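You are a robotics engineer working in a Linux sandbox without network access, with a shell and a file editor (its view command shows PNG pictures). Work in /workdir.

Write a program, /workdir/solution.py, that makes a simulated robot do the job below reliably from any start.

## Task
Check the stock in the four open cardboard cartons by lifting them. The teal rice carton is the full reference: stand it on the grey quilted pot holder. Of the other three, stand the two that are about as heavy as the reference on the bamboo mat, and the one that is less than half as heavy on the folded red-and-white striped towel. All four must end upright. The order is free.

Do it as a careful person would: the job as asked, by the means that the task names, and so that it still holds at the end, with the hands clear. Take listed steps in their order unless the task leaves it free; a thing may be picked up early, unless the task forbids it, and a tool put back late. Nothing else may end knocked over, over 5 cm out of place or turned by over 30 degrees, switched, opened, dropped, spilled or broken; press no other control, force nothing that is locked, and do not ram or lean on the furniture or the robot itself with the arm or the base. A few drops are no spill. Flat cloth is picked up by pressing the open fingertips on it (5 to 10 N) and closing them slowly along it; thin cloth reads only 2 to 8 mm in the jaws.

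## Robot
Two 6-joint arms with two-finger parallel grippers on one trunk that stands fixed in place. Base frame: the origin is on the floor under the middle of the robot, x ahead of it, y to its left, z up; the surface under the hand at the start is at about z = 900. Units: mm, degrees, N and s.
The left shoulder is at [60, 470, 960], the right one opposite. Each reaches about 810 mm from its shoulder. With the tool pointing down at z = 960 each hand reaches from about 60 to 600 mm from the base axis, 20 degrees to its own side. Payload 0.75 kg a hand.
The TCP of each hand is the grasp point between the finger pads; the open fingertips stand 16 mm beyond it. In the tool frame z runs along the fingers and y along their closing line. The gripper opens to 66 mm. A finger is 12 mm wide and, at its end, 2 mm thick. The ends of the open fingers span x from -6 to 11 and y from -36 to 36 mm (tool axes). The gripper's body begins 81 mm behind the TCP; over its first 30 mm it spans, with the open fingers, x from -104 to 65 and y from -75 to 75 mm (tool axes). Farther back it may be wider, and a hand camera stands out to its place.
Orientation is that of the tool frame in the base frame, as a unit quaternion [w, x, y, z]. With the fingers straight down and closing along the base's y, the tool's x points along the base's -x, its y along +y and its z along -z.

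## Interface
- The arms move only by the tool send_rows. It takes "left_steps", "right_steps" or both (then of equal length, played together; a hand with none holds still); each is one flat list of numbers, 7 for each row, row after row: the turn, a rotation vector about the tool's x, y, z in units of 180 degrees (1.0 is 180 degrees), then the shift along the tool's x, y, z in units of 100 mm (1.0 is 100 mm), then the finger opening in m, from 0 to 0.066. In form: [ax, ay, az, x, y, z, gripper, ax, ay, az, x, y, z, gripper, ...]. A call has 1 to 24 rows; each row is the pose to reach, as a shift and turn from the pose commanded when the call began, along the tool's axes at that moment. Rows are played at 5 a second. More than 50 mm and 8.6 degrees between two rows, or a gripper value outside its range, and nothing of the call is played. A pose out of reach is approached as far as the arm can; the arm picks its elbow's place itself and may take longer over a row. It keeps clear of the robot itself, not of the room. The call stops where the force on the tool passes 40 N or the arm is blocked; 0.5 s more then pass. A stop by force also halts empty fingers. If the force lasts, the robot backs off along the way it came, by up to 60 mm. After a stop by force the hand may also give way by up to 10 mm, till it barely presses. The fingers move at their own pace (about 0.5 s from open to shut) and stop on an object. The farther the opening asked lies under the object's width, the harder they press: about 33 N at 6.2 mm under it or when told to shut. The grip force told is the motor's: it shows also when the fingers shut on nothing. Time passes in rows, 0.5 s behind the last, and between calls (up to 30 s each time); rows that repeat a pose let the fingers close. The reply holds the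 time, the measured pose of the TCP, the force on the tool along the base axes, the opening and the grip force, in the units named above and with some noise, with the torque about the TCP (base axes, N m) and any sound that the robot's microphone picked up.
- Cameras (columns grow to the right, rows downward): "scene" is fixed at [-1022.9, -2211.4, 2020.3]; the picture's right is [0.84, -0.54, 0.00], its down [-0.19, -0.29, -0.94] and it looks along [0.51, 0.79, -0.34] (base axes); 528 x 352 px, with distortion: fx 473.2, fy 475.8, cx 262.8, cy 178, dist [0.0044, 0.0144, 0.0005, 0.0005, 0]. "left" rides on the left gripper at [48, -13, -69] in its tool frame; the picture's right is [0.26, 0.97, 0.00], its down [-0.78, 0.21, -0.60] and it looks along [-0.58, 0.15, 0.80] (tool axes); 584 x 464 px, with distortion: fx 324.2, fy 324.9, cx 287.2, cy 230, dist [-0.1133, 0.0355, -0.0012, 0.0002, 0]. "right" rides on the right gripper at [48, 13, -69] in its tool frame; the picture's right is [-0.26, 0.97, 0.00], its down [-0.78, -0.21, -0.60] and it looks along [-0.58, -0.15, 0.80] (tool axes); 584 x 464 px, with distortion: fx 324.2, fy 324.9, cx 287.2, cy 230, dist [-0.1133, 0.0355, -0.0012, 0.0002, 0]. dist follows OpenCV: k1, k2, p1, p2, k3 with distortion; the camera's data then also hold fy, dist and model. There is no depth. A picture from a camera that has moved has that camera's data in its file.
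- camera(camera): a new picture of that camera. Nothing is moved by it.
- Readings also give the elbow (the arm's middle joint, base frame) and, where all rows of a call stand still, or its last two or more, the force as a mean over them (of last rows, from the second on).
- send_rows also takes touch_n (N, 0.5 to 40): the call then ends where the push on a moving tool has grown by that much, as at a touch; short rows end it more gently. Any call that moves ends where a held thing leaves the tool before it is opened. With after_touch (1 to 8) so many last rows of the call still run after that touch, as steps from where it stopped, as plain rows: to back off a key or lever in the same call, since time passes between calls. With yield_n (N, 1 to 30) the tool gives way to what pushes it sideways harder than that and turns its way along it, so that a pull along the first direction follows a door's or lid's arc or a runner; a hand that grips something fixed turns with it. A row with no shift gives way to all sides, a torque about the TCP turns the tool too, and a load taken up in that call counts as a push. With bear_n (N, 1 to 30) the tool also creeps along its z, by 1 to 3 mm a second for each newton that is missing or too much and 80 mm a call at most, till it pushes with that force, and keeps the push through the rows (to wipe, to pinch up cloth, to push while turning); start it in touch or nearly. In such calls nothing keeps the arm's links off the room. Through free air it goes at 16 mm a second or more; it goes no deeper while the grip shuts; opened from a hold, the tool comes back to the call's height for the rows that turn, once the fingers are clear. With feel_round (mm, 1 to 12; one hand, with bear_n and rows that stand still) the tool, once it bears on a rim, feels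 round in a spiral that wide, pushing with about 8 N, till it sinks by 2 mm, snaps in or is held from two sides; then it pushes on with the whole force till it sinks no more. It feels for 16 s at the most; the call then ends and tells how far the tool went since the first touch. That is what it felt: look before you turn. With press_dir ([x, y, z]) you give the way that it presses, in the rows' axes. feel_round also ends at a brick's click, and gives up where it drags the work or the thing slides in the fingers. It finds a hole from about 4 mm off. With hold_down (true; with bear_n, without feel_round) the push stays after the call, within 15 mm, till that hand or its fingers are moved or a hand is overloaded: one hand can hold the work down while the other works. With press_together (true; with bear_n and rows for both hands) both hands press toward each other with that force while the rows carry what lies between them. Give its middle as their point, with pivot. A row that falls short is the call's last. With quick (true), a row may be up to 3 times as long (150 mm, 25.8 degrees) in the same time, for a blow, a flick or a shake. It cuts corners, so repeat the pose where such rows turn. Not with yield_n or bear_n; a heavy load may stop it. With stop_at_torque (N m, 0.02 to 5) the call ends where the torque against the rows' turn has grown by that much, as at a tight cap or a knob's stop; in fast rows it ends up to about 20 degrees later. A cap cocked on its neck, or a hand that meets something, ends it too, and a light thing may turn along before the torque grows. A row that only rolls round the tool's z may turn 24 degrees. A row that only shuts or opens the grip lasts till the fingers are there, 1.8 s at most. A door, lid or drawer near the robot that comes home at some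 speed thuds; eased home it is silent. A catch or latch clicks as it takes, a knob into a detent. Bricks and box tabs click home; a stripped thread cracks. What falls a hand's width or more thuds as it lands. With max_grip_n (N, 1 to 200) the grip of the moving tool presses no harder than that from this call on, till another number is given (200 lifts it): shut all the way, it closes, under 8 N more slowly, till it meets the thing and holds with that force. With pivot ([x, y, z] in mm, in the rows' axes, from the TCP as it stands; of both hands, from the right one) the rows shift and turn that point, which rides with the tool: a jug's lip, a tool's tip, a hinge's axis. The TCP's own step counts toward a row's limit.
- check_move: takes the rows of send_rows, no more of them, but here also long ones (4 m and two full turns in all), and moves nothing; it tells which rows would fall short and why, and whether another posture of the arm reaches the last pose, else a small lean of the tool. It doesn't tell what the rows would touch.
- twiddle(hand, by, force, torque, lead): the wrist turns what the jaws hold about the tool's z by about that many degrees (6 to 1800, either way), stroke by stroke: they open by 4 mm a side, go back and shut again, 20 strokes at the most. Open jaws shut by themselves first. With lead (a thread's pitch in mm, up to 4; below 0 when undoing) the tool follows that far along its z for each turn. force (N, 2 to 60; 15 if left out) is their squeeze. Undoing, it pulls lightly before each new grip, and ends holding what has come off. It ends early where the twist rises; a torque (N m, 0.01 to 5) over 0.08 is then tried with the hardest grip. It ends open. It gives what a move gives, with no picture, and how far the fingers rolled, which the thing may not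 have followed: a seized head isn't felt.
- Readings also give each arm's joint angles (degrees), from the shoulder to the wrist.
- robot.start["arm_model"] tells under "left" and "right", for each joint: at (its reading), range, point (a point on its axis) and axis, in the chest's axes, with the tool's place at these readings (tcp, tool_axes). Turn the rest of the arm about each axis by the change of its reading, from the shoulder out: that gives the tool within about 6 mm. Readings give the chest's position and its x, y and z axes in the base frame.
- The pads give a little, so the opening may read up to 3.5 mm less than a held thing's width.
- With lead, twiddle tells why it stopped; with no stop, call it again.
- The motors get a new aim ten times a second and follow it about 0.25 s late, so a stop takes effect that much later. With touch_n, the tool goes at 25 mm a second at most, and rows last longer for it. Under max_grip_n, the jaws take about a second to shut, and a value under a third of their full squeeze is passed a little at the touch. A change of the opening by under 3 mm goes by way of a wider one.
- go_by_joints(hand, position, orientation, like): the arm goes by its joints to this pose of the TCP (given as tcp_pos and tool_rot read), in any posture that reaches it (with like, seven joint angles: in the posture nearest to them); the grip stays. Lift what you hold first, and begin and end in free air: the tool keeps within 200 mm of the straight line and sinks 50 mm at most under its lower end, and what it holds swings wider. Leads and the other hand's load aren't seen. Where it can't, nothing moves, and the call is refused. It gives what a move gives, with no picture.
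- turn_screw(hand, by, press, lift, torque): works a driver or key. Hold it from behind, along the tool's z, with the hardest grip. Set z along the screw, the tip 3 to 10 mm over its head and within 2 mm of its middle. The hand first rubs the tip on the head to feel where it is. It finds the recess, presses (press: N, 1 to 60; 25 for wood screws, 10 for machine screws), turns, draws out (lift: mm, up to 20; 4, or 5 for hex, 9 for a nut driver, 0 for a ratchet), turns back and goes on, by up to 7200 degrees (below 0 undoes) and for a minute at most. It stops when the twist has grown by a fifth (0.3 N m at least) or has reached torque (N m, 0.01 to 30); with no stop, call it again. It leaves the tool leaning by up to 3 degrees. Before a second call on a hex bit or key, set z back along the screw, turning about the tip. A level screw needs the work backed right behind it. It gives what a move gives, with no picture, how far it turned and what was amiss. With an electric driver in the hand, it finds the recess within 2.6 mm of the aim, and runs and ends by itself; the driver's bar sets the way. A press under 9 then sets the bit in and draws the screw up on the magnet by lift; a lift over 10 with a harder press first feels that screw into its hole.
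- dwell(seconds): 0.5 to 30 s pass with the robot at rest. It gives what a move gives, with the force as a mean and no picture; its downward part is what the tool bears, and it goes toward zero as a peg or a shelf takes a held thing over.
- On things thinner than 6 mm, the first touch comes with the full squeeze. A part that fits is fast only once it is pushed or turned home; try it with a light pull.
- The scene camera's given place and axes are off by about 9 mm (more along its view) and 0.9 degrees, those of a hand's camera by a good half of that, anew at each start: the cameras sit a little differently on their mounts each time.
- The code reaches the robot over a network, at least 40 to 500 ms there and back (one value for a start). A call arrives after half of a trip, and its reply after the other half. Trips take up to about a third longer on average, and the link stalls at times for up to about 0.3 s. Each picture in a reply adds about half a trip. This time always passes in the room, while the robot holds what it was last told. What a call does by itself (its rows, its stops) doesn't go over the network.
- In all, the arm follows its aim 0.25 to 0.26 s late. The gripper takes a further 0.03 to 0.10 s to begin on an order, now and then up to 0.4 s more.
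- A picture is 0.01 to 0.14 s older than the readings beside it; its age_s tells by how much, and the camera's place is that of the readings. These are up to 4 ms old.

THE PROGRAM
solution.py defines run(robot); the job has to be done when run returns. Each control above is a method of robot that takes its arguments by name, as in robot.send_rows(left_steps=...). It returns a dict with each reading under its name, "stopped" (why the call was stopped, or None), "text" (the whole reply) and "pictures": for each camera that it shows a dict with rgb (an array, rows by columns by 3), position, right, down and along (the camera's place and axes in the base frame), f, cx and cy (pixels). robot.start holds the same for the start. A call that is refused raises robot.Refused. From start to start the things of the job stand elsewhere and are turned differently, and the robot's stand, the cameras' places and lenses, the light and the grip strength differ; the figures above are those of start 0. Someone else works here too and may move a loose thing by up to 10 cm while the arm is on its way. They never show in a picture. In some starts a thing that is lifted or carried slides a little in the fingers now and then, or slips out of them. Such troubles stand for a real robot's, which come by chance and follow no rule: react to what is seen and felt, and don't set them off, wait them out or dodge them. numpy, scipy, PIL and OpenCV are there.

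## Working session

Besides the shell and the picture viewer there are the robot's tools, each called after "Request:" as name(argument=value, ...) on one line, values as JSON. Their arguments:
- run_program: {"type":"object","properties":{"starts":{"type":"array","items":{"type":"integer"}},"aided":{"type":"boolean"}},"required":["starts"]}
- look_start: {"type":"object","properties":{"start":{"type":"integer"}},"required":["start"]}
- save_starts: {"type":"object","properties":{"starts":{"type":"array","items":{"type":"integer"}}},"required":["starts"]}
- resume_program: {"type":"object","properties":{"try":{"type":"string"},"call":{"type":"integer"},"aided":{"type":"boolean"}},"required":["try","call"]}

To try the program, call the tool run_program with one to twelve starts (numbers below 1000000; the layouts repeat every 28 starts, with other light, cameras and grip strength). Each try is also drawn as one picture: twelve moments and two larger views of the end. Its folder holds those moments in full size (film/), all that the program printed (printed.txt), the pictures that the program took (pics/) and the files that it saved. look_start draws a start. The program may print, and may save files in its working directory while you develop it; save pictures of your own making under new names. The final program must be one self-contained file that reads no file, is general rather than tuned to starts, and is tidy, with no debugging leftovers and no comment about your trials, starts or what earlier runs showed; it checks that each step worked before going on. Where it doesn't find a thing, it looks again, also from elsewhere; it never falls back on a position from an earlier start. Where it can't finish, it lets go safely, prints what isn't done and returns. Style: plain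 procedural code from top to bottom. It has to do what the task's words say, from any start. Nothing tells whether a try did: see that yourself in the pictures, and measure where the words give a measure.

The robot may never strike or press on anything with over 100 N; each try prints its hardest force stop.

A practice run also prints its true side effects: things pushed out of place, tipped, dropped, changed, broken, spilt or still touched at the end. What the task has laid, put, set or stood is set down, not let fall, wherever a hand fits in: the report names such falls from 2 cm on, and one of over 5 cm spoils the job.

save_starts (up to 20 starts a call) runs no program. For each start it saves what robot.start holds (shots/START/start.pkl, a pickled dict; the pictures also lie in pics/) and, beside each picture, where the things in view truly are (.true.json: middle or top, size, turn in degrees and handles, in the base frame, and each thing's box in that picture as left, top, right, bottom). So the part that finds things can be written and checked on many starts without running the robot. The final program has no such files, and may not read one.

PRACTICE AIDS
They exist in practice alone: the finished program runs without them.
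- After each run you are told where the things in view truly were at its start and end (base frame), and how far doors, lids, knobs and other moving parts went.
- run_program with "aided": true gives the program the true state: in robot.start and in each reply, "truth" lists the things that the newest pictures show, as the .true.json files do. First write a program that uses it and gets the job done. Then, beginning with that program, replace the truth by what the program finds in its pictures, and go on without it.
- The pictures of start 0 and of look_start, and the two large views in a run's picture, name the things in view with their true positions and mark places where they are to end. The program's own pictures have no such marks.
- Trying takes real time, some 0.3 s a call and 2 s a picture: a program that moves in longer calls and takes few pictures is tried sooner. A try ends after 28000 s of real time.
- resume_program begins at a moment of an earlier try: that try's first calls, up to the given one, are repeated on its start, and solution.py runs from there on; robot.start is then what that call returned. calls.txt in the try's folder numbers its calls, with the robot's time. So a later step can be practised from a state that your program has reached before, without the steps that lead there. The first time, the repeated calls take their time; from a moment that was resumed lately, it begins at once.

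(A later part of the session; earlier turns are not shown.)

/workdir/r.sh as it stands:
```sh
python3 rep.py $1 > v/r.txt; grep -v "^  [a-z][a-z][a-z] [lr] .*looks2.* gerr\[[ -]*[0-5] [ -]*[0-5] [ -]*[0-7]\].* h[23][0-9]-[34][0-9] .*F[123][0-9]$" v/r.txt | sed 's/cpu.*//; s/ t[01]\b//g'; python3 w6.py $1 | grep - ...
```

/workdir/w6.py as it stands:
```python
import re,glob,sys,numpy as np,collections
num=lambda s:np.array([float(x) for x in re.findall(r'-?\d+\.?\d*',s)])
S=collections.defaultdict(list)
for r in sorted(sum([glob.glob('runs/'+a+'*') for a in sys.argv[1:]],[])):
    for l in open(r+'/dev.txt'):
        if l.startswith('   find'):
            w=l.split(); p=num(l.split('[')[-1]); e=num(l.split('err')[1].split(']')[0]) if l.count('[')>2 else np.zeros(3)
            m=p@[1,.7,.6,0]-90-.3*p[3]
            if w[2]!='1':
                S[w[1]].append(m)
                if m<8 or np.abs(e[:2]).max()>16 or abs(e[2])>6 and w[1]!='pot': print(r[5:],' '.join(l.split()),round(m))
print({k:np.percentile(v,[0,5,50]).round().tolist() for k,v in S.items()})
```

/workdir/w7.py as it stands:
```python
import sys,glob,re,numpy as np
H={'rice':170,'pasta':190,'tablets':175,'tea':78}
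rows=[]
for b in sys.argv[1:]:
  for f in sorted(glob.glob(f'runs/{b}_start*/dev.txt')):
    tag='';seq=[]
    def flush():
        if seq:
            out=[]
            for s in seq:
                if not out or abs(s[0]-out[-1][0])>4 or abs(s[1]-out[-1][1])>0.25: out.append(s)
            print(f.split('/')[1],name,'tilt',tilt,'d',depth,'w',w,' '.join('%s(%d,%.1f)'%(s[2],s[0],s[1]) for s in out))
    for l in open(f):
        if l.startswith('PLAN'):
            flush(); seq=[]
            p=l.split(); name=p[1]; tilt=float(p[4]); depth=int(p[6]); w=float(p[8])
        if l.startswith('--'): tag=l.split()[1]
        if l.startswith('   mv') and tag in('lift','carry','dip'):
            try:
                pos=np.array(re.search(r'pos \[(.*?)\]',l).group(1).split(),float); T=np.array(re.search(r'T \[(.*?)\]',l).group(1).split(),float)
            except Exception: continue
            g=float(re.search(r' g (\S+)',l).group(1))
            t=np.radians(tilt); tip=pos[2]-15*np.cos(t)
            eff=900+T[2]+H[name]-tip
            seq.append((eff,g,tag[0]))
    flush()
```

Request:
run_program(starts=[107,109,111,112,113,114,115,116,117,118,120,121], aided=true)

```text
start 107: the program ran to its end; ended at 785 s after 373 calls; force stops 0; side effects: none; picture: runs/023_start107/film.png
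truly, at the start (base frame, mm): fragrant rice box middle [371.0, 230.0, 985.0], turned -150.0 degrees; pot holder middle [371.0, 476.0, 906.0], turned 93.0 degrees; tea box middle [405.0, -98.0, 939.0], turned -178.0 degrees; folded tea towel middle [425.0, -364.0, 908.0], turned 93.0 degrees; pasta box middle [413.0, 104.0, 995.0], turned -177.0 degrees; bamboo mat middle [630.0, 70.0, 902.0], turned -90.0 degrees; dishwasher tablet box middle [387.0, 7.0, 987.0], turned 170.0 degrees
truly, at the end (base frame, mm): fragrant rice box middle [383.0, 474.0, 995.0], turned -131.0 degrees; pot holder middle [372.0, 476.0, 906.0], turned 93.0 degrees; tea box middle [425.0, -369.0, 956.0], turned -176.0 degrees; folded tea towel middle [427.0, -362.0, 908.0], turned 94.0 degrees; pasta box middle [590.0, 47.0, 1000.0], turned 165.0 degrees; bamboo mat middle [630.0, 70.0, 902.0], turned -90.0 degrees; dishwasher tablet box middle [602.0, 208.0, 992.0], turned 179.0 degrees
The rice carton weighs 5.6 N.
The tea carton needs another go: it isn't where it was.
The tea carton weighs 1.6 N.
The pasta carton weighs 6.1 N.
The tablets carton weighs 7.0 N.

start 109: the program ran to its end; ended at 680 s after 326 calls; force stops 0; side effects: none; picture: runs/023_start109/film.png
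truly, at the start (base frame, mm): fragrant rice box middle [330.0, 125.0, 985.0], turned 0.0 degrees; pot holder middle [374.0, 326.0, 906.0], turned 86.0 degrees; tea box middle [330.0, -235.0, 939.0], turned 0.0 degrees; folded tea towel middle [462.0, -410.0, 908.0], turned 55.0 degrees; pasta box middle [351.0, 2.0, 995.0], turned 148.0 degrees; bamboo mat middle [580.0, -55.0, 902.0], turned -90.0 degrees; dishwasher tablet box middle [312.0, -152.0, 987.0], turned 0.0 degrees
truly, at the end (base frame, mm): fragrant rice box middle [384.0, 321.0, 995.0], turned -4.0 degrees; pot holder middle [374.0, 326.0, 906.0], turned 86.0 degrees; tea box middle [462.0, -404.0, 956.0], turned -34.0 degrees; folded tea towel middle [463.0, -410.0, 908.0], turned 55.0 degrees; pasta box middle [553.0, 51.0, 1000.0], turned 135.0 degrees; bamboo mat middle [580.0, -55.0, 902.0], turned -90.0 degrees; dishwasher tablet box middle [562.0, -185.0, 992.0], turned 0.0 degrees
The rice carton needs another go: it slid down in the fingers.
The rice carton weighs 5.7 N.
The tablets carton weighs 6.2 N.
The tea carton weighs 2.1 N.
The pasta carton weighs 5.7 N.

start 111: the program ran to its end; ended at 548 s after 276 calls; force stops 0; side effects: none; picture: runs/023_start111/film.png
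truly, at the start (base frame, mm): fragrant rice box middle [372.0, 125.0, 985.0], turned -2.0 degrees; pot holder middle [447.0, 319.0, 906.0], turned -175.0 degrees; tea box middle [360.0, -230.0, 939.0], turned -35.0 degrees; folded tea towel middle [477.0, -415.0, 909.0], turned 112.0 degrees; pasta box middle [342.0, 20.0, 995.0], turned 0.0 degrees; bamboo mat middle [592.0, -50.0, 902.0], turned -90.0 degrees; dishwasher tablet box middle [342.0, -100.0, 987.0], turned 0.0 degrees
truly, at the end (base frame, mm): fragrant rice box middle [441.0, 331.0, 995.0], turned 5.0 degrees; pot holder middle [447.0, 318.0, 906.0], turned -175.0 degrees; tea box middle [475.0, -414.0, 956.0], turned 22.0 degrees; folded tea towel middle [477.0, -414.0, 909.0], turned 112.0 degrees; pasta box middle [549.0, 60.0, 1000.0], turned -46.0 degrees; bamboo mat middle [592.0, -50.0, 902.0], turned -90.0 degrees; dishwasher tablet box middle [571.0, -169.0, 992.0], turned 15.0 degrees
The rice carton weighs 5.9 N.
The tablets carton weighs 6.8 N.
The tea carton weighs 1.8 N.
The pasta carton weighs 6.1 N.

start 112: the program ran to its end; ended at 650 s after 317 calls; force stops 0; side effects: none; picture: runs/023_start112/film.png
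truly, at the start (base frame, mm): fragrant rice box middle [332.0, 199.0, 985.0], turned 8.0 degrees; pot holder middle [487.0, 382.0, 906.0], turned -20.0 degrees; tea box middle [330.0, -207.0, 939.0], turned 0.0 degrees; folded tea towel middle [448.0, -354.0, 908.0], turned -87.0 degrees; pasta box middle [299.0, 48.0, 995.0], turned -64.0 degrees; bamboo mat middle [580.0, -27.0, 902.0], turned -90.0 degrees; dishwasher tablet box middle [330.0, -77.0, 987.0], turned 0.0 degrees
truly, at the end (base frame, mm): fragrant rice box middle [478.0, 369.0, 995.0], turned 25.0 degrees; pot holder middle [487.0, 382.0, 906.0], turned -20.0 degrees; tea box middle [442.0, -356.0, 956.0], turned 4.0 degrees; folded tea towel middle [449.0, -370.0, 908.0], turned -84.0 degrees; pasta box middle [516.0, 141.0, 1000.0], turned 0.0 degrees; bamboo mat middle [580.0, -27.0, 902.0], turned -90.0 degrees; dishwasher tablet box middle [549.0, -158.0, 992.0], turned 0.0 degrees
truly, parts that move: diverter lever turns from 0 (shut) to 90 (open) degrees: 0 at the start, 0 to 0 on the way, 0 at the end
The rice carton weighs 5.9 N.
The tablets carton needs another go: it slid down in the fingers.
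The tea carton weighs 1.6 N.
The tablets carton weighs 6.6 N.
The pasta carton weighs 5.8 N.

start 113: the program ran to its end; ended at 546 s after 271 calls; force stops 0; side effects: none; picture: runs/023_start113/film.png
truly, at the start (base frame, mm): fragrant rice box middle [330.0, 130.0, 985.0], turned 0.0 degrees; pot holder middle [532.0, 307.0, 906.0], turned 131.0 degrees; tea box middle [330.0, -230.0, 939.0], turned 0.0 degrees; folded tea towel middle [313.0, -383.0, 908.0], turned -176.0 degrees; pasta box middle [303.0, 37.0, 995.0], turned -14.0 degrees; bamboo mat middle [580.0, -50.0, 902.0], turned -90.0 degrees; dishwasher tablet box middle [313.0, -105.0, 987.0], turned 152.0 degrees
truly, at the end (base frame, mm): fragrant rice box middle [534.0, 314.0, 995.0], turned -4.0 degrees; pot holder middle [532.0, 308.0, 906.0], turned 131.0 degrees; tea box middle [314.0, -385.0, 956.0], turned -86.0 degrees; folded tea towel middle [313.0, -383.0, 908.0], turned -176.0 degrees; pasta box middle [548.0, 57.0, 1000.0], turned -30.0 degrees; bamboo mat middle [580.0, -50.0, 902.0], turned -90.0 degrees; dishwasher tablet box middle [562.0, -152.0, 992.0], turned -165.0 degrees
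The rice carton weighs 5.4 N.
The tablets carton weighs 6.5 N.
The tea carton weighs 1.9 N.
The pasta carton weighs 5.7 N.

start 114: the program ran to its end; ended at 676 s after 323 calls; force stops 0; side effects: none; picture: runs/023_start114/film.png
truly, at the start (base frame, mm): fragrant rice box middle [380.0, 142.0, 985.0], turned 0.0 degrees; pot holder middle [435.0, 418.0, 906.0], turned -58.0 degrees; tea box middle [380.0, -218.0, 939.0], turned 0.0 degrees; folded tea towel middle [526.0, -374.0, 908.0], turned -116.0 degrees; pasta box middle [365.0, 46.0, 995.0], turned -12.0 degrees; bamboo mat middle [630.0, -38.0, 902.0], turned -90.0 degrees; dishwasher tablet box middle [391.0, -104.0, 987.0], turned 162.0 degrees
truly, at the end (base frame, mm): fragrant rice box middle [415.0, 419.0, 995.0], turned -13.0 degrees; pot holder middle [436.0, 417.0, 906.0], turned -58.0 degrees; tea box middle [520.0, -374.0, 956.0], turned -26.0 degrees; folded tea towel middle [527.0, -374.0, 908.0], turned -116.0 degrees; pasta box middle [600.0, 86.0, 1000.0], turned -16.0 degrees; bamboo mat middle [630.0, -38.0, 902.0], turned -90.0 degrees; dishwasher tablet box middle [590.0, -185.0, 992.0], turned -179.0 degrees
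The rice carton weighs 6.0 N.
The tea carton weighs 1.7 N.
The tablets carton weighs 6.5 N.
The tablets carton needs another go: it slipped out of the fingers.
The pasta carton weighs 5.7 N.

start 115: the program ran to its end; ended at 707 s after 320 calls; force stops 0; side effects: none; picture: runs/023_start115/film.png
truly, at the start (base frame, mm): fragrant rice box middle [397.0, 49.0, 985.0], turned -2.0 degrees; pot holder middle [493.0, 274.0, 906.0], turned 146.0 degrees; tea box middle [387.0, -326.0, 939.0], turned 180.0 degrees; folded tea towel middle [601.0, -430.0, 908.0], turned 115.0 degrees; pasta box middle [381.0, -56.0, 995.0], turned 98.0 degrees; bamboo mat middle [662.0, -100.0, 902.0], turned -90.0 degrees; dishwasher tablet box middle [327.0, -180.0, 987.0], turned -178.0 degrees
truly, at the end (base frame, mm): fragrant rice box middle [492.0, 283.0, 995.0], turned 11.0 degrees; pot holder middle [489.0, 273.0, 906.0], turned 146.0 degrees; tea box middle [595.0, -430.0, 956.0], turned -155.0 degrees; folded tea towel middle [602.0, -430.0, 908.0], turned 115.0 degrees; pasta box middle [630.0, -87.0, 1000.0], turned 13.0 degrees; bamboo mat middle [662.0, -100.0, 902.0], turned -90.0 degrees; dishwasher tablet box middle [619.0, -247.0, 992.0], turned 179.0 degrees
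The rice carton weighs 5.5 N.
The tea carton weighs 1.7 N.
The tablets carton needs another go: it slipped out of the fingers.
The tablets carton weighs 6.4 N.
The pasta carton weighs 6.0 N.

start 116: the program ran to its end; ended at 619 s after 287 calls; force stops 0; side effects: none; picture: runs/023_start116/film.png
truly, at the start (base frame, mm): fragrant rice box middle [330.0, 211.0, 985.0], turned 0.0 degrees; pot holder middle [506.0, 397.0, 906.0], turned -34.0 degrees; tea box middle [301.0, -137.0, 939.0], turned -150.0 degrees; folded tea towel middle [416.0, -348.0, 908.0], turned -62.0 degrees; pasta box middle [310.0, 83.0, 995.0], turned 160.0 degrees; bamboo mat middle [580.0, 31.0, 902.0], turned -90.0 degrees; dishwasher tablet box middle [351.0, -15.0, 987.0], turned 0.0 degrees
truly, at the end (base frame, mm): fragrant rice box middle [489.0, 383.0, 995.0], turned 11.0 degrees; pot holder middle [507.0, 398.0, 906.0], turned -34.0 degrees; tea box middle [412.0, -346.0, 956.0], turned -152.0 degrees; folded tea towel middle [416.0, -348.0, 908.0], turned -62.0 degrees; pasta box middle [532.0, 168.0, 1000.0], turned 165.0 degrees; bamboo mat middle [580.0, 31.0, 902.0], turned -90.0 degrees; dishwasher tablet box middle [534.0, -115.0, 992.0], turned 0.0 degrees
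The rice carton weighs 5.7 N.
The tea carton weighs 1.9 N.
The tablets carton weighs 6.8 N.
The pasta carton weighs 5.6 N.

start 117: the program ran to its end; ended at 588 s after 284 calls; force stops 0; side effects: none; picture: runs/023_start117/film.png
truly, at the start (base frame, mm): fragrant rice box middle [348.0, 122.0, 985.0], turned 170.0 degrees; pot holder middle [351.0, 438.0, 906.0], turned 170.0 degrees; tea box middle [340.0, -174.0, 939.0], turned 177.0 degrees; folded tea towel middle [474.0, -455.0, 908.0], turned -178.0 degrees; pasta box middle [337.0, 31.0, 995.0], turned -174.0 degrees; bamboo mat middle [580.0, -21.0, 902.0], turned -90.0 degrees; dishwasher tablet box middle [330.0, -71.0, 987.0], turned 0.0 degrees
truly, at the end (base frame, mm): fragrant rice box middle [353.0, 450.0, 995.0], turned 171.0 degrees; pot holder middle [351.0, 438.0, 906.0], turned 170.0 degrees; tea box middle [469.0, -450.0, 956.0], turned 91.0 degrees; folded tea towel middle [474.0, -455.0, 908.0], turned -178.0 degrees; pasta box middle [517.0, 146.0, 1000.0], turned 180.0 degrees; bamboo mat middle [580.0, -21.0, 902.0], turned -90.0 degrees; dishwasher tablet box middle [544.0, -150.0, 992.0], turned -1.0 degrees
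The rice carton weighs 5.8 N.
The tea carton weighs 1.5 N.
The tablets carton weighs 6.5 N.
The pasta carton weighs 5.6 N.

start 118: the program ran to its end; ended at 577 s after 292 calls; force stops 0; side effects: none; picture: runs/023_start118/film.png
truly, at the start (base frame, mm): fragrant rice box middle [466.0, 165.0, 985.0], turned -176.0 degrees; pot holder middle [555.0, 352.0, 906.0], turned 65.0 degrees; tea box middle [441.0, -250.0, 939.0], turned -156.0 degrees; folded tea towel middle [530.0, -428.0, 908.0], turned -90.0 degrees; pasta box middle [420.0, 15.0, 995.0], turned -174.0 degrees; bamboo mat middle [680.0, -87.0, 902.0], turned -90.0 degrees; dishwasher tablet box middle [444.0, -116.0, 987.0], turned -174.0 degrees
truly, at the end (base frame, mm): fragrant rice box middle [555.0, 353.0, 995.0], turned -161.0 degrees; pot holder middle [556.0, 352.0, 906.0], turned 65.0 degrees; tea box middle [526.0, -426.0, 956.0], turned -180.0 degrees; folded tea towel middle [531.0, -428.0, 908.0], turned -90.0 degrees; pasta box middle [622.0, 37.0, 1000.0], turned 135.0 degrees; bamboo mat middle [680.0, -87.0, 902.0], turned -90.0 degrees; dishwasher tablet box middle [640.0, -233.0, 992.0], turned 180.0 degrees
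The rice carton weighs 5.8 N.
The tea carton weighs 1.6 N.
The tablets carton weighs 6.4 N.
The pasta carton weighs 5.8 N.

start 120: the program ran to its end; ended at 619 s after 280 calls; force stops 0; side effects: none; picture: runs/023_start120/film.png
truly, at the start (base frame, mm): fragrant rice box middle [380.0, 227.0, 985.0], turned 0.0 degrees; pot holder middle [489.0, 491.0, 906.0], turned 42.0 degrees; tea box middle [391.0, -136.0, 939.0], turned -171.0 degrees; folded tea towel middle [442.0, -308.0, 908.0], turned -8.0 degrees; pasta box middle [409.0, 106.0, 995.0], turned 10.0 degrees; bamboo mat middle [630.0, 47.0, 902.0], turned -90.0 degrees; dishwasher tablet box middle [394.0, 1.0, 987.0], turned 172.0 degrees
truly, at the end (base frame, mm): fragrant rice box middle [492.0, 478.0, 995.0], turned -4.0 degrees; pot holder middle [491.0, 491.0, 906.0], turned 42.0 degrees; tea box middle [437.0, -311.0, 956.0], turned -98.0 degrees; folded tea towel middle [442.0, -308.0, 908.0], turned -8.0 degrees; pasta box middle [564.0, 209.0, 1000.0], turned -1.0 degrees; bamboo mat middle [630.0, 47.0, 902.0], turned -90.0 degrees; dishwasher tablet box middle [569.0, -116.0, 992.0], turned 179.0 degrees
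The rice carton weighs 5.7 N.
The tea carton weighs 1.8 N.
The tablets carton weighs 6.5 N.
The pasta carton weighs 6.3 N.

start 121: the program ran to its end; ended at 570 s after 277 calls; force stops 0; side effects: none; picture: runs/023_start121/film.png
truly, at the start (base frame, mm): fragrant rice box middle [430.0, 311.0, 985.0], turned 0.0 degrees; pot holder middle [516.0, 511.0, 906.0], turned -162.0 degrees; tea box middle [444.0, -39.0, 939.0], turned -23.0 degrees; folded tea towel middle [535.0, -287.0, 908.0], turned 101.0 degrees; pasta box middle [394.0, 222.0, 995.0], turned -157.0 degrees; bamboo mat middle [680.0, 131.0, 902.0], turned -90.0 degrees; dishwasher tablet box middle [430.0, 81.0, 987.0], turned 0.0 degrees
truly, at the end (base frame, mm): fragrant rice box middle [499.0, 516.0, 996.0], turned 18.0 degrees; pot holder middle [515.0, 510.0, 906.0], turned -162.0 degrees; tea box middle [531.0, -286.0, 956.0], turned 10.0 degrees; folded tea towel middle [536.0, -287.0, 908.0], turned 101.0 degrees; pasta box middle [636.0, 104.0, 1000.0], turned 165.0 degrees; bamboo mat middle [680.0, 131.0, 902.0], turned -90.0 degrees; dishwasher tablet box middle [635.0, 281.0, 992.0], turned 0.0 degrees
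The rice carton weighs 5.7 N.
The tea carton weighs 2.7 N.
The tablets carton weighs 6.5 N.
The pasta carton weighs 5.6 N.
```

```bash
cd /workdir; sh r.sh 023; cut -c1-170 v/t5_new.txt
```

```text
== 023_start107 ric m32 pas m34 tab m35 tea m6 
  tea r t30 d30 c1.2 W looks3 hov[ 15 -30 -74] F19
   !! moved tea [ 405.  -98.    0. -178.    0.] -> [ 394. -167.    0. -168.    0.] in close_in tea call 88
   weak find tea 1 0 40 [ 425.8 -130.1  110.3] err [ 31.8  36.9 -81.7] [44 66 57 90]
   weak find tea 1 9 40 [ 364.5 -146.    78.9] err [-29.5  21.   66.9] [ 27  78  62 100]
>> The tea carton needs another go: it isn't where it was.
== 023_start109 ric m35 pas m41 tab m44 tea m4 
  ric l t5 d30 c-2.6 W looks2 hov[1 1 0] ng5 dz-2 gerr[ -2   8 -28] dip1 F26
>> The rice carton needs another go: it slid down in the fingers.
  tea r t5 d30 c0.4 W2.1 looks2 hov[ 1  0 -1] ng4 dz1 gerr[ 0 -2  2] dip16 h38-59 tilt4 sd8 z18 t3 F18
== 023_start111 ric m31 pas m34 tab m37 tea m7 
  tea r t5 d30 c0.4 W1.8 looks2 hov[-1 -1  0] ng4 dz-0 gerr[1 0 0] dip12 h32-61 tilt2 sd8 z18 t2 F18
  pas l t50 d30S c4.3 W6.1 looks2 hov[2 3 0] ng5 dz2 gerr[ 0  1 -1] dip16 h31-51 tilt1 sd8 z5 F32
== 023_start112 ric m30 pas m14 tab m34 tea m2 
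  tab r t35 d30 c1.8 W looks2 hov[ 4 -1  0] ng4 dz0 gerr[ -2  -6 -34] dip0 F25
>> The tablets carton needs another go: it slid down in the fingers.
  tea r t5 d30 c0.4 W1.6 looks2 hov[ 2 -1 -2] ng4 dz-0 gerr[0 1 2] dip32 h17-34 tilt3 sd3 z17 F23
   !! moved other towel [ 449. -357.    0.  -86.    0.] -> [ 453. -362.    0.  -83.    0.] in dip tea call 165
   !! moved other towel [ 453. -362.    0.  -83.    0.] -> [ 456. -369.    0.  -83.    0.] in dip tea call 166
   !! moved other towel [ 456. -369.    0.  -83.    0.] -> [ 452. -370.    0.  -83.    0.] in set_down tea call 169
== 023_start113 ric m31 pas m41 tab m40 tea m6 
  tea r t5 d30 c0.4 W1.9 looks2 hov[ 3  0 -2] ng4 dz0 gerr[ 0 -2  1] dip13 h37-57 tilt4 sd7 z18 t3 F17
== 023_start114 ric m23 pas m42 tab m24 tea m2 
  ric l t5 d30 c-2.4 W6.0 looks2 hov[ 3  1 -2] ng5 dz1 gerr[0 4 1] dip16 h33-52 tilt1 sd9 z10 F28
  tea r t5 d30 c0.5 W1.7 looks2 hov[ 1 -1 -2] ng4 dz1 gerr[ 0 -3  2] dip17 h37-56 tilt4 sd9 z18 t4 F21
  tab r t35 d30 c1.8 W6.5 looks2 hov[-4 -1 -2] ng4 dz-0 gerr[0 0 3] dip12 h4-46 tilt0 F23
>> The tablets carton needs another go: it slipped out of the fingers.
  tab r t35 d30 c2.5 W looks2 hov[-4 -1  0] ng4 dz-0 gerr[0 1 1] dip16 h44-50 tilt1 sd8 z6 F31
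== 023_start115 ric m32 pas m42 tab m21 tea m2 
   !! moved other pot holder [493.  274.    0.5 146.    0. ] -> [489.  274.    0.5 146.    0. ] in set_down rice call 62
  tea r t15 d30 c0.7 W1.7 looks2 hov[ 2  0 -1] ng4 dz1 gerr[0 2 1] dip15 h36-58 tilt3 sd7 z18 t2 F25
  tab r t35 d30 c3.3 W looks2 hov[ 3 -1  0] ng4 dz1 gerr[  2   4 -40] F15
>> The tablets carton needs another go: it slipped out of the fingers.
== 023_start116 ric m22 pas m26 tab m19 tea m6 
  ric l t5 d30S c-3.0 W5.7 looks2 hov[-1  0  1] ng4 dz-2 gerr[ 0 -1  0] dip12 h36-50 tilt0 sd8 z10 F29
  tea r t5 d30 c0.5 W1.9 looks2 hov[ 1 -1  0] ng4 dz-0 gerr[0 1 3] dip18 h36-58 tilt2 sd8 z17 t2 F19
  tab r t-35 d30 c2.2 W6.8 looks2 hov[ 2 -1  0] ng4 dz2 gerr[ 1 -4  1] dip14 h38-50 tilt1 sd9 z4 F35
  pas l t30 d27 c1.4 W5.6 looks4 hov[-5  1 -6] ng4 dz-0 gerr[0 1 1] dip10 h36-45 tilt1 sd8 z5 F36
== 023_start117 ric m35 pas m15 tab m28 tea m3 
  tea r t5 d30 c2.1 W1.5 looks2 hov[9 1 0] ng4 dz-0 gerr[-1  0  2] dip15 h34-57 tilt3 sd7 z18 t2 F20
   weak find tea 1 0 40 [ 355.1 -170.9   -3.4] err [15.1  3.1 -0.4] [44 88 81 59]
  tab r t35 d30 c1.2 W6.5 looks2 hov[4 1 0] ng4 dz1 gerr[0 0 2] dip12 h40-50 tilt1 sd7 z6 F35
  pas l t-30 d27 c3.0 W5.6 looks2 hov[ 2 -2  2] ng4 dz-1 gerr[0 4 1] dip12 h28-58 tilt2 sd11 z5 F33
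== 023_start118 ric m24 pas m19 tab m25 tea m4 
  ric l t20 d30S c-2.8 W5.8 looks2 hov[2 1 0] ng4 dz-0 gerr[ 1 -1 -1] dip11 h27-63 tilt1 sd10 z11 F34
  tea r t5 d30 c0.4 W1.6 looks2 hov[ 2 -1 -1] ng4 dz1 gerr[0 2 0] dip12 h32-55 tilt2 sd7 z18 t2 F25
  pas l t65 d30S c5.8 W5.8 looks4 hov[-16  10  18] ng4 dz0 gerr[-1 -1  1] dip15 h30-57 tilt2 sd6 z6 F38
== 023_start120 ric m28 pas m13 tab m3 tea m5 
  ric l t5 d30S c-2.9 W5.7 looks2 hov[1 0 0] ng5 dz-2 gerr[0 0 0] dip13 h32-52 tilt1 sd7 z11 F26
  tea r t5 d30 c0.4 W1.8 looks2 hov[11 -1  0] ng4 dz-0 gerr[0 1 2] dip13 h33-61 tilt3 sd9 z19 t4 F23
   weak find tea 1 0 40 [ 402.2 -133.7    9.5] err [11.2  2.3  0.5] [50 88 49 63]
  tab r t-40 d24 c6.0 W6.5 looks2 hov[ 5 -2  0] ng4 dz3 gerr[ 1 -1  0] dip14 h30-60 tilt1 sd8 z6 F39
== 023_start121 ric m22 pas m30 tab m20 tea m3 
  tea r t20 d30 c2.2 W2.7 looks2 hov[-3  0  0] ng5 dz-3 gerr[ 0 -3  2] dip12 h34-52 tilt4 sd9 z18 t3 F29
  tab l t40 d24 c3.9 W6.5 looks2 hov[11 -2  0] ng4 dz1 gerr[ 1 -1  2] dip14 h32-50 tilt1 sd9 z4 F40
023_start121 find tea 8 6 120 [ 533.2 -302.4 9.2] err [ 2.2 -16.4 -0.8] [ 91 94 98 100] 96
023_start121 find tea 8 6 120 [ 532.7 -302.1 9.6] err [ 1.7 -16.1 -0.4] [ 91 94 98 100] 96
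023_start121 find tea 8 7 120 [ 534.4 -302.7 9.5] err [ 3.4 -16.7 -0.5] [ 90 94 98 100] 95
{'pasta': [37.0, 65.0, 83.0], 'tablets': [61.0, 74.0, 88.0], 'rice': [58.0, 63.0, 87.0], 'tea': [73.0, 78.0, 88.0], 'towel': [28.0, 30.0, 46.0], 'pot': [11.0, 18.0, 34.0], 'mat': [47.0, 59.0, 85.0]}
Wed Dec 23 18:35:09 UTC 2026
0 ric l t5 d30S m35 j27 c-3.0|tab r t35 d30 m42 j34 c1.9|tea r t5 d30 m8 j46 c0.4|pas l t30 d27 m16 j29 c3.6 6s
1 ric l t15 d30 m35 j34 c-2.2|tab r t35 d30 m52 j23 c1.6|tea r t5 d30 m8 j27 c0.4|pas l t50 d30S m44 j30 c4.3 5s
2 ric l t5 d30 m35 j24 c-2.4|tea r t10 d30 m8 j47 c0.6|tab r t-35 d30 m27 j22 c2.0|pas l t60 d30S m49 j30 c4.5 5s
3 ric l t25 d30 m35 j33 c-1.8|tea r t15 d30 m8 j35 c0.7|tab r t35 d30 m27 j31 c2.9|pas r t65 d30S m36 j9 c4.9 11s
4 ric l t5 d30S m35 j25 c-2.9|tea r t5 d30 m9 j46 c0.5|tab r t-35 d30 m27 j31 c2.2|pas l t30 d27 m35 j32 c1.6 8s
5 ric l t5 d30 m35 j25 c-2.3|tea r t5 d30 m8 j32 c1.8|tab r t35 d30 m40 j37 c1.2|pas l t-30 d27 m16 j27 c3.1 7s
6 ric l t20 d30S m35 j34 c-2.8|tea r t5 d30 m8 j41 c0.4|tab r t40 d24 m27 j29 c3.9|pas r t65 d30S m23 j26 c5.8 12s
7 ric l t15 d30S m35 j35 c-2.8|tea r t5 d30 m8 j34 c0.4|tab r t35 d30 m40 j33 c2.8|pas r t65 d30S m36 j29 c4.7 12s
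8 ric l t5 d30S m35 j27 c-2.9|tea r t5 d30 m8 j40 c0.4|tab r t-45 d18 m12 j31 c6.3|pas l t-30 d27 m16 j19 c3.2 15s
10 ric l t5 d30 m35 j29 c-2.5|tea r t0 d30 m8 j29 c0.6|pas l t60 d30S m39 j9 c5.0|tab l t40 d24 m27 j24 c4.2 13s
11 ric l t10 d30 m36 j24 c-2.3|tab r t40 d24 m40 j33 c3.7|tea r t5 d30 m8 j31 c0.3|pas r t65 d30S m49 j22 c4.8 7s
12 ric l t5 d30 m35 j26 c-2.6|tea r t5 d30 m8 j37 c0.5|tab r t-40 d24 m27 j27 c2.9|pas l t55 d30S m49 j32 c4.4 8s
13 ric l t5 d30S m35 j25 c-3.0|tea r t5 d30 m8 j44 c0.8|tab r t-40 d24 m27 j27 c3.0|pas l t50 d30S m39 j27 c4.4 18s
14 ric l t5 d30 m35 j27 c-2.5|pas l t-30 d27 m29 j23 c1.8|tea r t20 d30 m8 j21 c1.3|tab r t40 d24 m27 j32 c2.6 7s
15 ric l t10 d30 m35 j26 c-2.4|tea r t5 d30 m8 j45 c0.4|tab r t35 d30 m27 j31 c3.0|pas r t60 d30S m35 j23 c4.8 13s
16 ric l t5 d30 m35 j28 c-2.6|tab r t35 d30 m40 j36 c1.2|tea r t5 d30 m8 j29 c0.5|pas l t-30 d27 m16 j29 c3.1 16s
17 ric l t5 d30 m35 j27 c-2.4|tab r t35 d30 m42 j30 c1.7|tea r t5 d30 m8 j41 c0.4|pas l t-30 d27 m16 j14 c4.3 14s
18 ric l t5 d30 m35 j31 c-2.5|tea r t5 d30 m8 j25 c0.6|tab l t40 d24 m23 j25 c3.2|pas l t30 d27 m35 j26 c3.8 9s
19 ric l t-15 d30 m35 j16 c-0.9|tea r t10 d30 m8 j35 c0.5|tab r t35 d30 m27 j27 c2.0|pas l t60 d30S m49 j31 c4.5 10s
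20 ric l t5 d30S m35 j23 c-3.0|tea r t25 d30 m8 j21 c1.3|tab r t40 d24 m35 j33 c2.2|pas r t25 d30 m20 j26 c4.0 10s
21 ric l t25 d30 m35 j38 c-2.0|tea r t5 d30 m8 j31 c0.6|tab r t35 d30 m40 j36 c3.8|pas r t65 d30S m49 j23 c4.6 14s
22 ric l t5 d30 m35 j28 c-2.5|tea r t5 d30 m8 j36 c0.5|tab l t35 d30 m41 j28 c1.8|pas l t20 d30 m35 j19 c3.1 26s
23 ric l t5 d30S m35 j26 c-3.0|tea r t30 d30 m8 j27 c1.3|pas l t20 d30 m-161 j29 c7.2|tab l t40 d24 m40 j28 c4.7|pas l t65 d30S m36 j29 c5.0 22s
24 ric l t5 d30 m35 j27 c-2.6|tea r t5 d30 m8 j43 c0.5|tab r t-40 d24 m12 j22 c4.8|pas l t55 d30S m49 j33 c4.4 13s
25 ric l t5 d30 m35 j25 c-2.6|tab r t35 d30 m52 j37 c2.1|tea r t5 d30 m8 j42 c0.4|pas l t50 d30S m39 j29 c4.3 7s
26 tea r t5 d30 m8 j38 c0.4|tab r t40 d24 m27 j32 c3.7|pas r t30 d27 m29 j30 c3.3|ric l t-65 d30S m35 j27 c1.5 19s
27 ric l t5 d30 m35 j23 c-2.5|tab r t35 d30 m38 j34 c1.6|tea r t5 d30 m8 j44 c0.5|pas l t50 d30S m39 j31 c4.3 6s
```

```bash
cd /workdir; grep -v "   find" runs/023_start112/dev.txt | awk '/-- lift tea/,/-- let_go tea/' | cut -c1-160; echo; grep -v "   find" runs/023_start121/dev.txt | awk '/PLAN tea/,/-- dip tea/' | cut -c1-160
```

```text
-- lift tea call 150 t 314.4
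   mv 151 miss [1.2 1.2 5.5] y1.2 pos [ 325.4 -237.6  999.6] el 104 F [  1   0 -12] S-13.0 g 5.0 24.1 T [ 328. -208.   38.    0.    0.]
   mv 152 miss [ 0.4 -1.2 -0.7] y-1.2 pos [ 326.2 -235.2 1005.8] el 104 F [  0   0 -11] S-10.9 g 5.0 24.2 T [ 329. -206.   44.    0.    1.]
   mv 153 miss [-0.5 -0.  -1.2] y-0.0 pos [ 327.1 -236.4 1006.4] el 104 F [ 7  9 -1] S-8.3 g 5.0 24.2 T [ 330. -207.   45.    0.    1.]
   load 3.41
-- dip tea call 157 t 329.5
   mv 158 miss [-0.8 -0.4 -1.5] y-0.4 pos [ 327.4 -236.   998.1] el 105 F [6 5 4] S-1.0 g 5.0 24.0 T [ 330. -206.   36.    0.    1.]
   mv 159 miss [ 0.1  0.4 -2. ] y0.4 pos [ 326.5 -236.8  992.1] el 106 F [0 0 3] S2.9 g 5.0 24.0 T [ 329. -207.   30.    0.    1.]
   mv 160 miss [ 0.1  0.3 -0.1] y0.3 pos [ 326.5 -236.7  984.3] el 107 F [ 0 -1  4] S4.2 g 5.0 24.1 T [ 329. -206.   22.    0.    1.]
   mv 161 miss [ 0.4  0.1 -1.1] y0.1 pos [ 326.2 -236.5  977.4] el 108 F [2 1 6] S5.1 g 5.0 23.5 T [ 329. -207.   15.    1.    1.]
>> The tea carton weighs 1.6 N.
-- carry tea call 161 t 336.4
   mv 162 miss [0.  0.3 5.6] y0.3 pos [ 326.2 -236.8  995.6] el 104 F [  0   1 -11] S-11.6 g 5.0 23.9 T [ 329. -207.   34.    1.    1.]
   mv 163 miss [-1.2 -1.3 -0.3] y-1.2 pos [ 367.1 -283.5 1001.4] el 104 F [-9 -6 -7] S-0.5 g 2.5 24.0 T [ 367. -255.   17.    1.    3.]
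-- dip tea call 163 t 340.2
   mv 164 miss [-0.2  0.3 -5.4] y0.3 pos [ 367.2 -283.8  998.8] el 104 F [2 1 7] S5.7 g 2.5 23.8 T [ 368. -256.   15.    1.    3.]
   !! moved other towel [ 449. -357.    0.  -86.    0.] -> [ 453. -362.    0.  -83.    0.] in dip tea call 165
   mv 165 miss [ 0.8 -0.3  0.9] y-0.3 pos [ 366.3 -283.2  990.2] el 106 F [0 1 5] S4.7 g 2.5 23.9 T [ 367. -255.    6.    1.    5.]
   !! moved other towel [ 453. -362.    0.  -83.    0.] -> [ 456. -369.    0.  -83.    0.] in dip tea call 166
   mv 166 miss [-0.5  0.3  2.2] y0.3 pos [ 406.1 -333.2 1014.9] el 98 F [-10  -3  -3] S3.4 g 2.5 23.9 T [ 406. -307.   30.    3.    4.]
   mv 167 miss [ 1.3  1.  -0.5] y0.9 pos [ 443.9 -382.1 1017.7] el 94 F [-16  -3  -9] S2.2 g 2.5 23.4 T [ 444. -356.   32.    3.    5.]
-- set_down tea call 167 t 348.0
   mv 168 miss [-1.7 -1.5 -1.4] y-1.4 pos [ 446.9 -379.6 1011. ] el 94 F [2 1 6] S4.9 g 2.5 23.9 T [ 446. -354.   25.    4.    5.]
   !! moved other towel [ 456. -369.    0.  -83.    0.] -> [ 452. -370.    0.  -83.    0.] in set_down tea call 169
   mv 169 miss [-0.4  0.5 -0.5] y0.6 pos [ 445.6 -381.7 1003.5] el 96 F [ 5  2 10] S6.0 g 2.5 23.3 T [ 444. -356.   19.    4.    2.]
   mv 170 miss [ 0.2  0.7 -5.5] y0.7 pos [ 444.9 -381.9 1001. ] el 96 F [ 9  0 21] S15.2 g 2.5 23.9 T [ 442. -356.   17.    4.    0.]
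-- let_go tea call 170 t 353.1

PLAN tea right tilt 20.0 depth 30 w 4.0 [446.9 -51.  157. ] [446.9 -51.  157. ] [ 531.9 -298.1  190.7] cost 2.2
-- close_in tea call 88 t 178.7
   mv 91 miss [-1.4  2.   2.6] y1.3 pos [ 424.3  -76.4 1015.4] el 49 F [-1 -3  3] S5.1 g 66.1 0.1 T [444. -39.   0. -23.   0.]
   load 1.61
-- grasp tea call 96 t 206.0
   mv 98 miss [-1.  -0.3  6.9] y-0.7 pos [ 425.8  -74.9 1000.1] el 51 F [14 20  6] S-10.1 g 31.9 0.2 T [444. -39.   0. -23.   0.]
   mv 99 miss [ 0.3  1.  -0. ] y1.1 pos [ 424.4  -76.3 1007. ] el 52 F [13 19  3] S-12.3 g 31.9 0.1 T [444. -39.   0. -23.   0.]
   mv 100 miss [0.4 0.7 2.1] y0.8 pos [428.6 -77.9 978.8] el 57 F [ 6 10  5] S-2.9 g 31.9 0.1 T [444. -39.   0. -23.   0.]
   mv 101 miss [-0.9  0.8 -4.4] y0.4 pos [431.7 -78.8 974.8] el 58 F [-5 -6  0] S4.8 g 31.9 0.0 T [444. -39.   0. -23.   0.]
   mv 102 miss [ 0.4 -0.1 -3.1] y0.1 pos [431.6 -78.4 966. ] el 59 F [-1  1  5] S4.9 g 31.9 0.1 T [444. -39.   0. -23.   0.]
-- lift tea call 103 t 218.6
   mv 104 miss [-0.2  0.1  2.3] y0.0 pos [ 432.3  -78.6 1002.7] el 51 F [-16 -20  -8] S8.0 g 4.6 33.0 T [443. -42.  40. -24.   4.]
   mv 105 miss [-0.7  0.1 -1. ] y-0.2 pos [ 432.8  -78.5 1006. ] el 50 F [-7 -9 -4] S3.3 g 4.6 33.4 T [444. -42.  42. -24.   4.]
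   load 4.28
-- dip tea call 109 t 232.7
```

```bash
cd /workdir && grep "find \(tea\|towel\)\|links" runs/023_start121/dev.txt | cut -c1-150; echo; grep "PLAN\|find \(tablets\|mat\)" runs/023_start120/dev.txt | cut -c1-150 | tail -12; grep "find pasta 1" runs/023_start118/dev.txt | cut -c1-150
```

```text
   find tea 8 6 None [448.  -52.3 156.8] err [  4.  -13.3  -0.2] [ 86  92  97 100]
   find towel 8 6 None [ 532.7 -299.5  100.8] err [ -2.3 -12.5  -0.2] [ 44  99  99 100]
   links [0, 1, 1, 2, 2, 4, 5, 6] cross 11
   find tea 8 6 120 [446.9 -51.  157. ] err [  2.9 -12.   -0. ] [ 86  92  97 100]
   find towel 8 6 120 [ 531.9 -298.1  100.7] err [ -3.1 -11.1  -0.3] [ 44  99  99 100]
   links [0, 1, 2, 2, 3, 4, 5, 6] cross 12
   find tea 1 7 40 [447.2 -51.2 156.1] err [  3.2 -12.2  -0.9] [ 89  87  83 100]
   find tea 1 0 40 [450.1 -52.5 156.2] err [  6.1 -13.5  -0.8] [66 83 40 59]
   find tea 8 6 120 [ 533.2 -302.4    9.2] err [  2.2 -16.4  -0.8] [ 91  94  98 100]
   find towel 8 6 120 [ 529.9 -298.2   11.1] err [ -6.1 -11.2   0.1] [50 78 86 82]
   links [0, 1, 2, 2, 3, 4, 5, 6] cross 12
   find tea 8 6 120 [ 532.7 -302.1    9.6] err [  1.7 -16.1  -0.4] [ 91  94  98 100]
   find towel 8 6 120 [ 529.5 -297.7   11. ] err [ -6.5 -10.7  -0. ] [50 78 88 85]
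   links [0, 1, 1, 2, 3, 4, 5, 6] cross 12
   find tea 8 7 120 [ 534.4 -302.7    9.5] err [  3.4 -16.7  -0.5] [ 90  94  98 100]
   find towel 8 7 120 [ 531.1 -298.1   11.1] err [ -4.9 -11.1   0.1] [50 78 87 82]
   links [0, 1, 2, 3, 3, 5, 6, 7] cross 15

   find mat 8 7 120 [625.3  50.1  90.7] err [-4.7  3.1  0.7] [80 75 80 97]
PLAN tea right tilt 5.0 depth 30 w 4.0 [ 389.5 -136.9    9.6] [ 414.5 -222.7   46. ] [ 439.6 -308.4   82.4] cost 0.4
   find tablets 8 7 120 [391.4   1.7 172. ] err [-2.6  0.7  0. ] [ 80  96  82 100]
   find mat 8 7 120 [623.7  50.5  90.6] err [-6.3  3.5  0.6] [77 76 81 97]
PLAN tablets right tilt -40.0 depth 24 w 4.0 [391.4   1.7 172. ] [ 483.2 -105.   176.3] [ 575.  -111.7  180.6] cost 6.0
   find tablets 1 8 40 [398.6   2.3 174. ] err [4.6 1.3 2. ] [67 96 86 86]
   find tablets 1 0 40 [393.8   4.7 173.5] err [-0.2  3.7  1.5] [76 91 83 81]
   find tablets 8 7 120 [ 566.3 -114.6   -0.9] err [-2.7  1.4  0.1] [ 90  91  97 100]
   find mat 8 7 120 [624.7  48.4  89.7] err [-5.3  1.4 -0.3] [ 78  68  82 100]
PLAN pasta left tilt 30.0 depth 27 w 4.0 [408.  107.2  10.1] [485.3 158.8   4.9] [562.6 210.4  -0.3] cost 2.9
   find tablets 8 7 120 [ 566.1 -114.8   -0.6] err [-2.9  1.2  0.4] [ 90  92  97 100]
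   find mat 8 7 120 [623.5  48.1  90.2] err [-6.5  1.1  0.2] [ 73  67  79 100]
   find pasta 1 8 40 [421.9  15.6   5.4] err [ 1.9  0.6 -0.6] [ 96  97  68 100]
   find pasta 1 0 40 [405.   24.5  23.5] err [-15.    9.5  17.5] [ 54  80  80 100]
   find pasta 1 9 40 [421.8  15.5   5.5] err [ 1.8  0.5 -0.5] [ 96  97  72 100]
   find pasta 1 0 40 [403.5  24.4  24.2] err [-16.5   9.4  18.2] [ 53  82  80 100]
```

```bash
cd /workdir && python3 w7.py 023 | cut -c5-130
```

```text
start107 rice tilt 5.0 d 30 w 48.0 l(29,47.0)
start107 tea tilt 5.0 d 30 w 4.0 l(32,4.6) d(24,2.4)
start107 pasta tilt 20.0 d 30 w 4.0 l(24,5.2)
start107 tablets tilt 40.0 d 24 w 4.0 l(20,5.0) c(18,2.8)
start107 pasta tilt 65.0 d 30 w 56.0 l(27,54.8) c(23,54.8)
start109 rice tilt 5.0 d 30 w 4.0 l(0,2.7)
start109 rice tilt 5.0 d 30 w 48.0 l(28,46.9) c(21,46.4) d(21,46.9) d(16,42.0)
start109 tablets tilt 35.0 d 30 w 4.0 l(29,5.1) c(24,5.1)
start109 tea tilt 5.0 d 30 w 4.0 l(33,4.6)
start109 pasta tilt 50.0 d 30 w 56.0 l(28,54.9) d(23,54.7)
start111 rice tilt 5.0 d 30 w 4.0 l(29,5.2)
start111 tablets tilt 35.0 d 30 w 4.0 l(28,5.2) c(24,5.2)
start111 tea tilt 5.0 d 30 w 4.0 l(30,4.9)
start111 pasta tilt 50.0 d 30 w 56.0 l(30,55.3)
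start112 rice tilt 5.0 d 30 w 48.0 l(30,47.1)
start112 tablets tilt 35.0 d 30 w 4.0 l(-4,2.8)
start112 tea tilt 5.0 d 30 w 4.0 l(31,5.0) c(8,2.5)
start112 tablets tilt 35.0 d 30 w 4.0 l(29,5.3)
start112 pasta tilt 30.0 d 27 w 4.0 l(25,5.3)
start113 rice tilt 15.0 d 30 w 4.0 l(28,5.1)
start113 tablets tilt 35.0 d 30 w 4.0 l(27,5.2)
start113 tea tilt 5.0 d 30 w 4.0 l(31,4.6)
start113 pasta tilt 50.0 d 30 w 56.0 l(29,54.8)
start114 rice tilt 5.0 d 30 w 4.0 l(30,5.3)
start114 tea tilt 5.0 d 30 w 4.0 l(32,4.8)
start114 tablets tilt 35.0 d 30 w 4.0 l(30,5.3) c(-18,0.0)
start114 tablets tilt 35.0 d 30 w 4.0 l(29,5.3)
start114 pasta tilt 60.0 d 30 w 56.0 l(29,55.0) c(21,55.0)
start115 rice tilt 25.0 d 30 w 4.0 l(30,5.2) d(25,5.2)
start115 tea tilt 15.0 d 30 w 4.0 l(31,4.9)
start115 tablets tilt 35.0 d 30 w 4.0 l(-11,0.0)
start115 tablets tilt 35.0 d 30 w 4.0 l(29,5.2)
start115 pasta tilt 65.0 d 30 w 56.0 l(26,54.9)
start116 rice tilt 5.0 d 30 w 48.0 l(28,47.2)
start116 tea tilt 5.0 d 30 w 4.0 l(33,4.8)
start116 tablets tilt -35.0 d 30 w 4.0 l(32,5.2)
start116 pasta tilt 30.0 d 27 w 4.0 l(25,5.2)
start117 rice tilt 5.0 d 30 w 4.0 l(28,5.1) c(23,5.1)
start117 tea tilt 5.0 d 30 w 4.0 l(31,4.7)
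start117 tablets tilt 35.0 d 30 w 4.0 l(29,5.2)
start117 pasta tilt -30.0 d 27 w 4.0 l(27,5.2)
start118 rice tilt 20.0 d 30 w 48.0 l(29,47.3)
start118 tea tilt 5.0 d 30 w 4.0 l(31,5.0)
start118 tablets tilt -40.0 d 24 w 4.0 l(27,5.3)
start118 pasta tilt 65.0 d 30 w 56.0 l(27,55.2) c(21,55.2)
start120 rice tilt 5.0 d 30 w 48.0 l(28,47.1)
start120 tea tilt 5.0 d 30 w 4.0 l(30,4.7)
start120 tablets tilt -40.0 d 24 w 4.0 l(27,5.1)
start120 pasta tilt 30.0 d 27 w 4.0 l(23,5.1)
start121 rice tilt 5.0 d 30 w 4.0 l(29,4.1)
start121 tea tilt 20.0 d 30 w 4.0 l(29,4.6)
start121 tablets tilt 40.0 d 24 w 4.0 l(24,5.2)
start121 pasta tilt 65.0 d 30 w 56.0 l(28,54.8)
```

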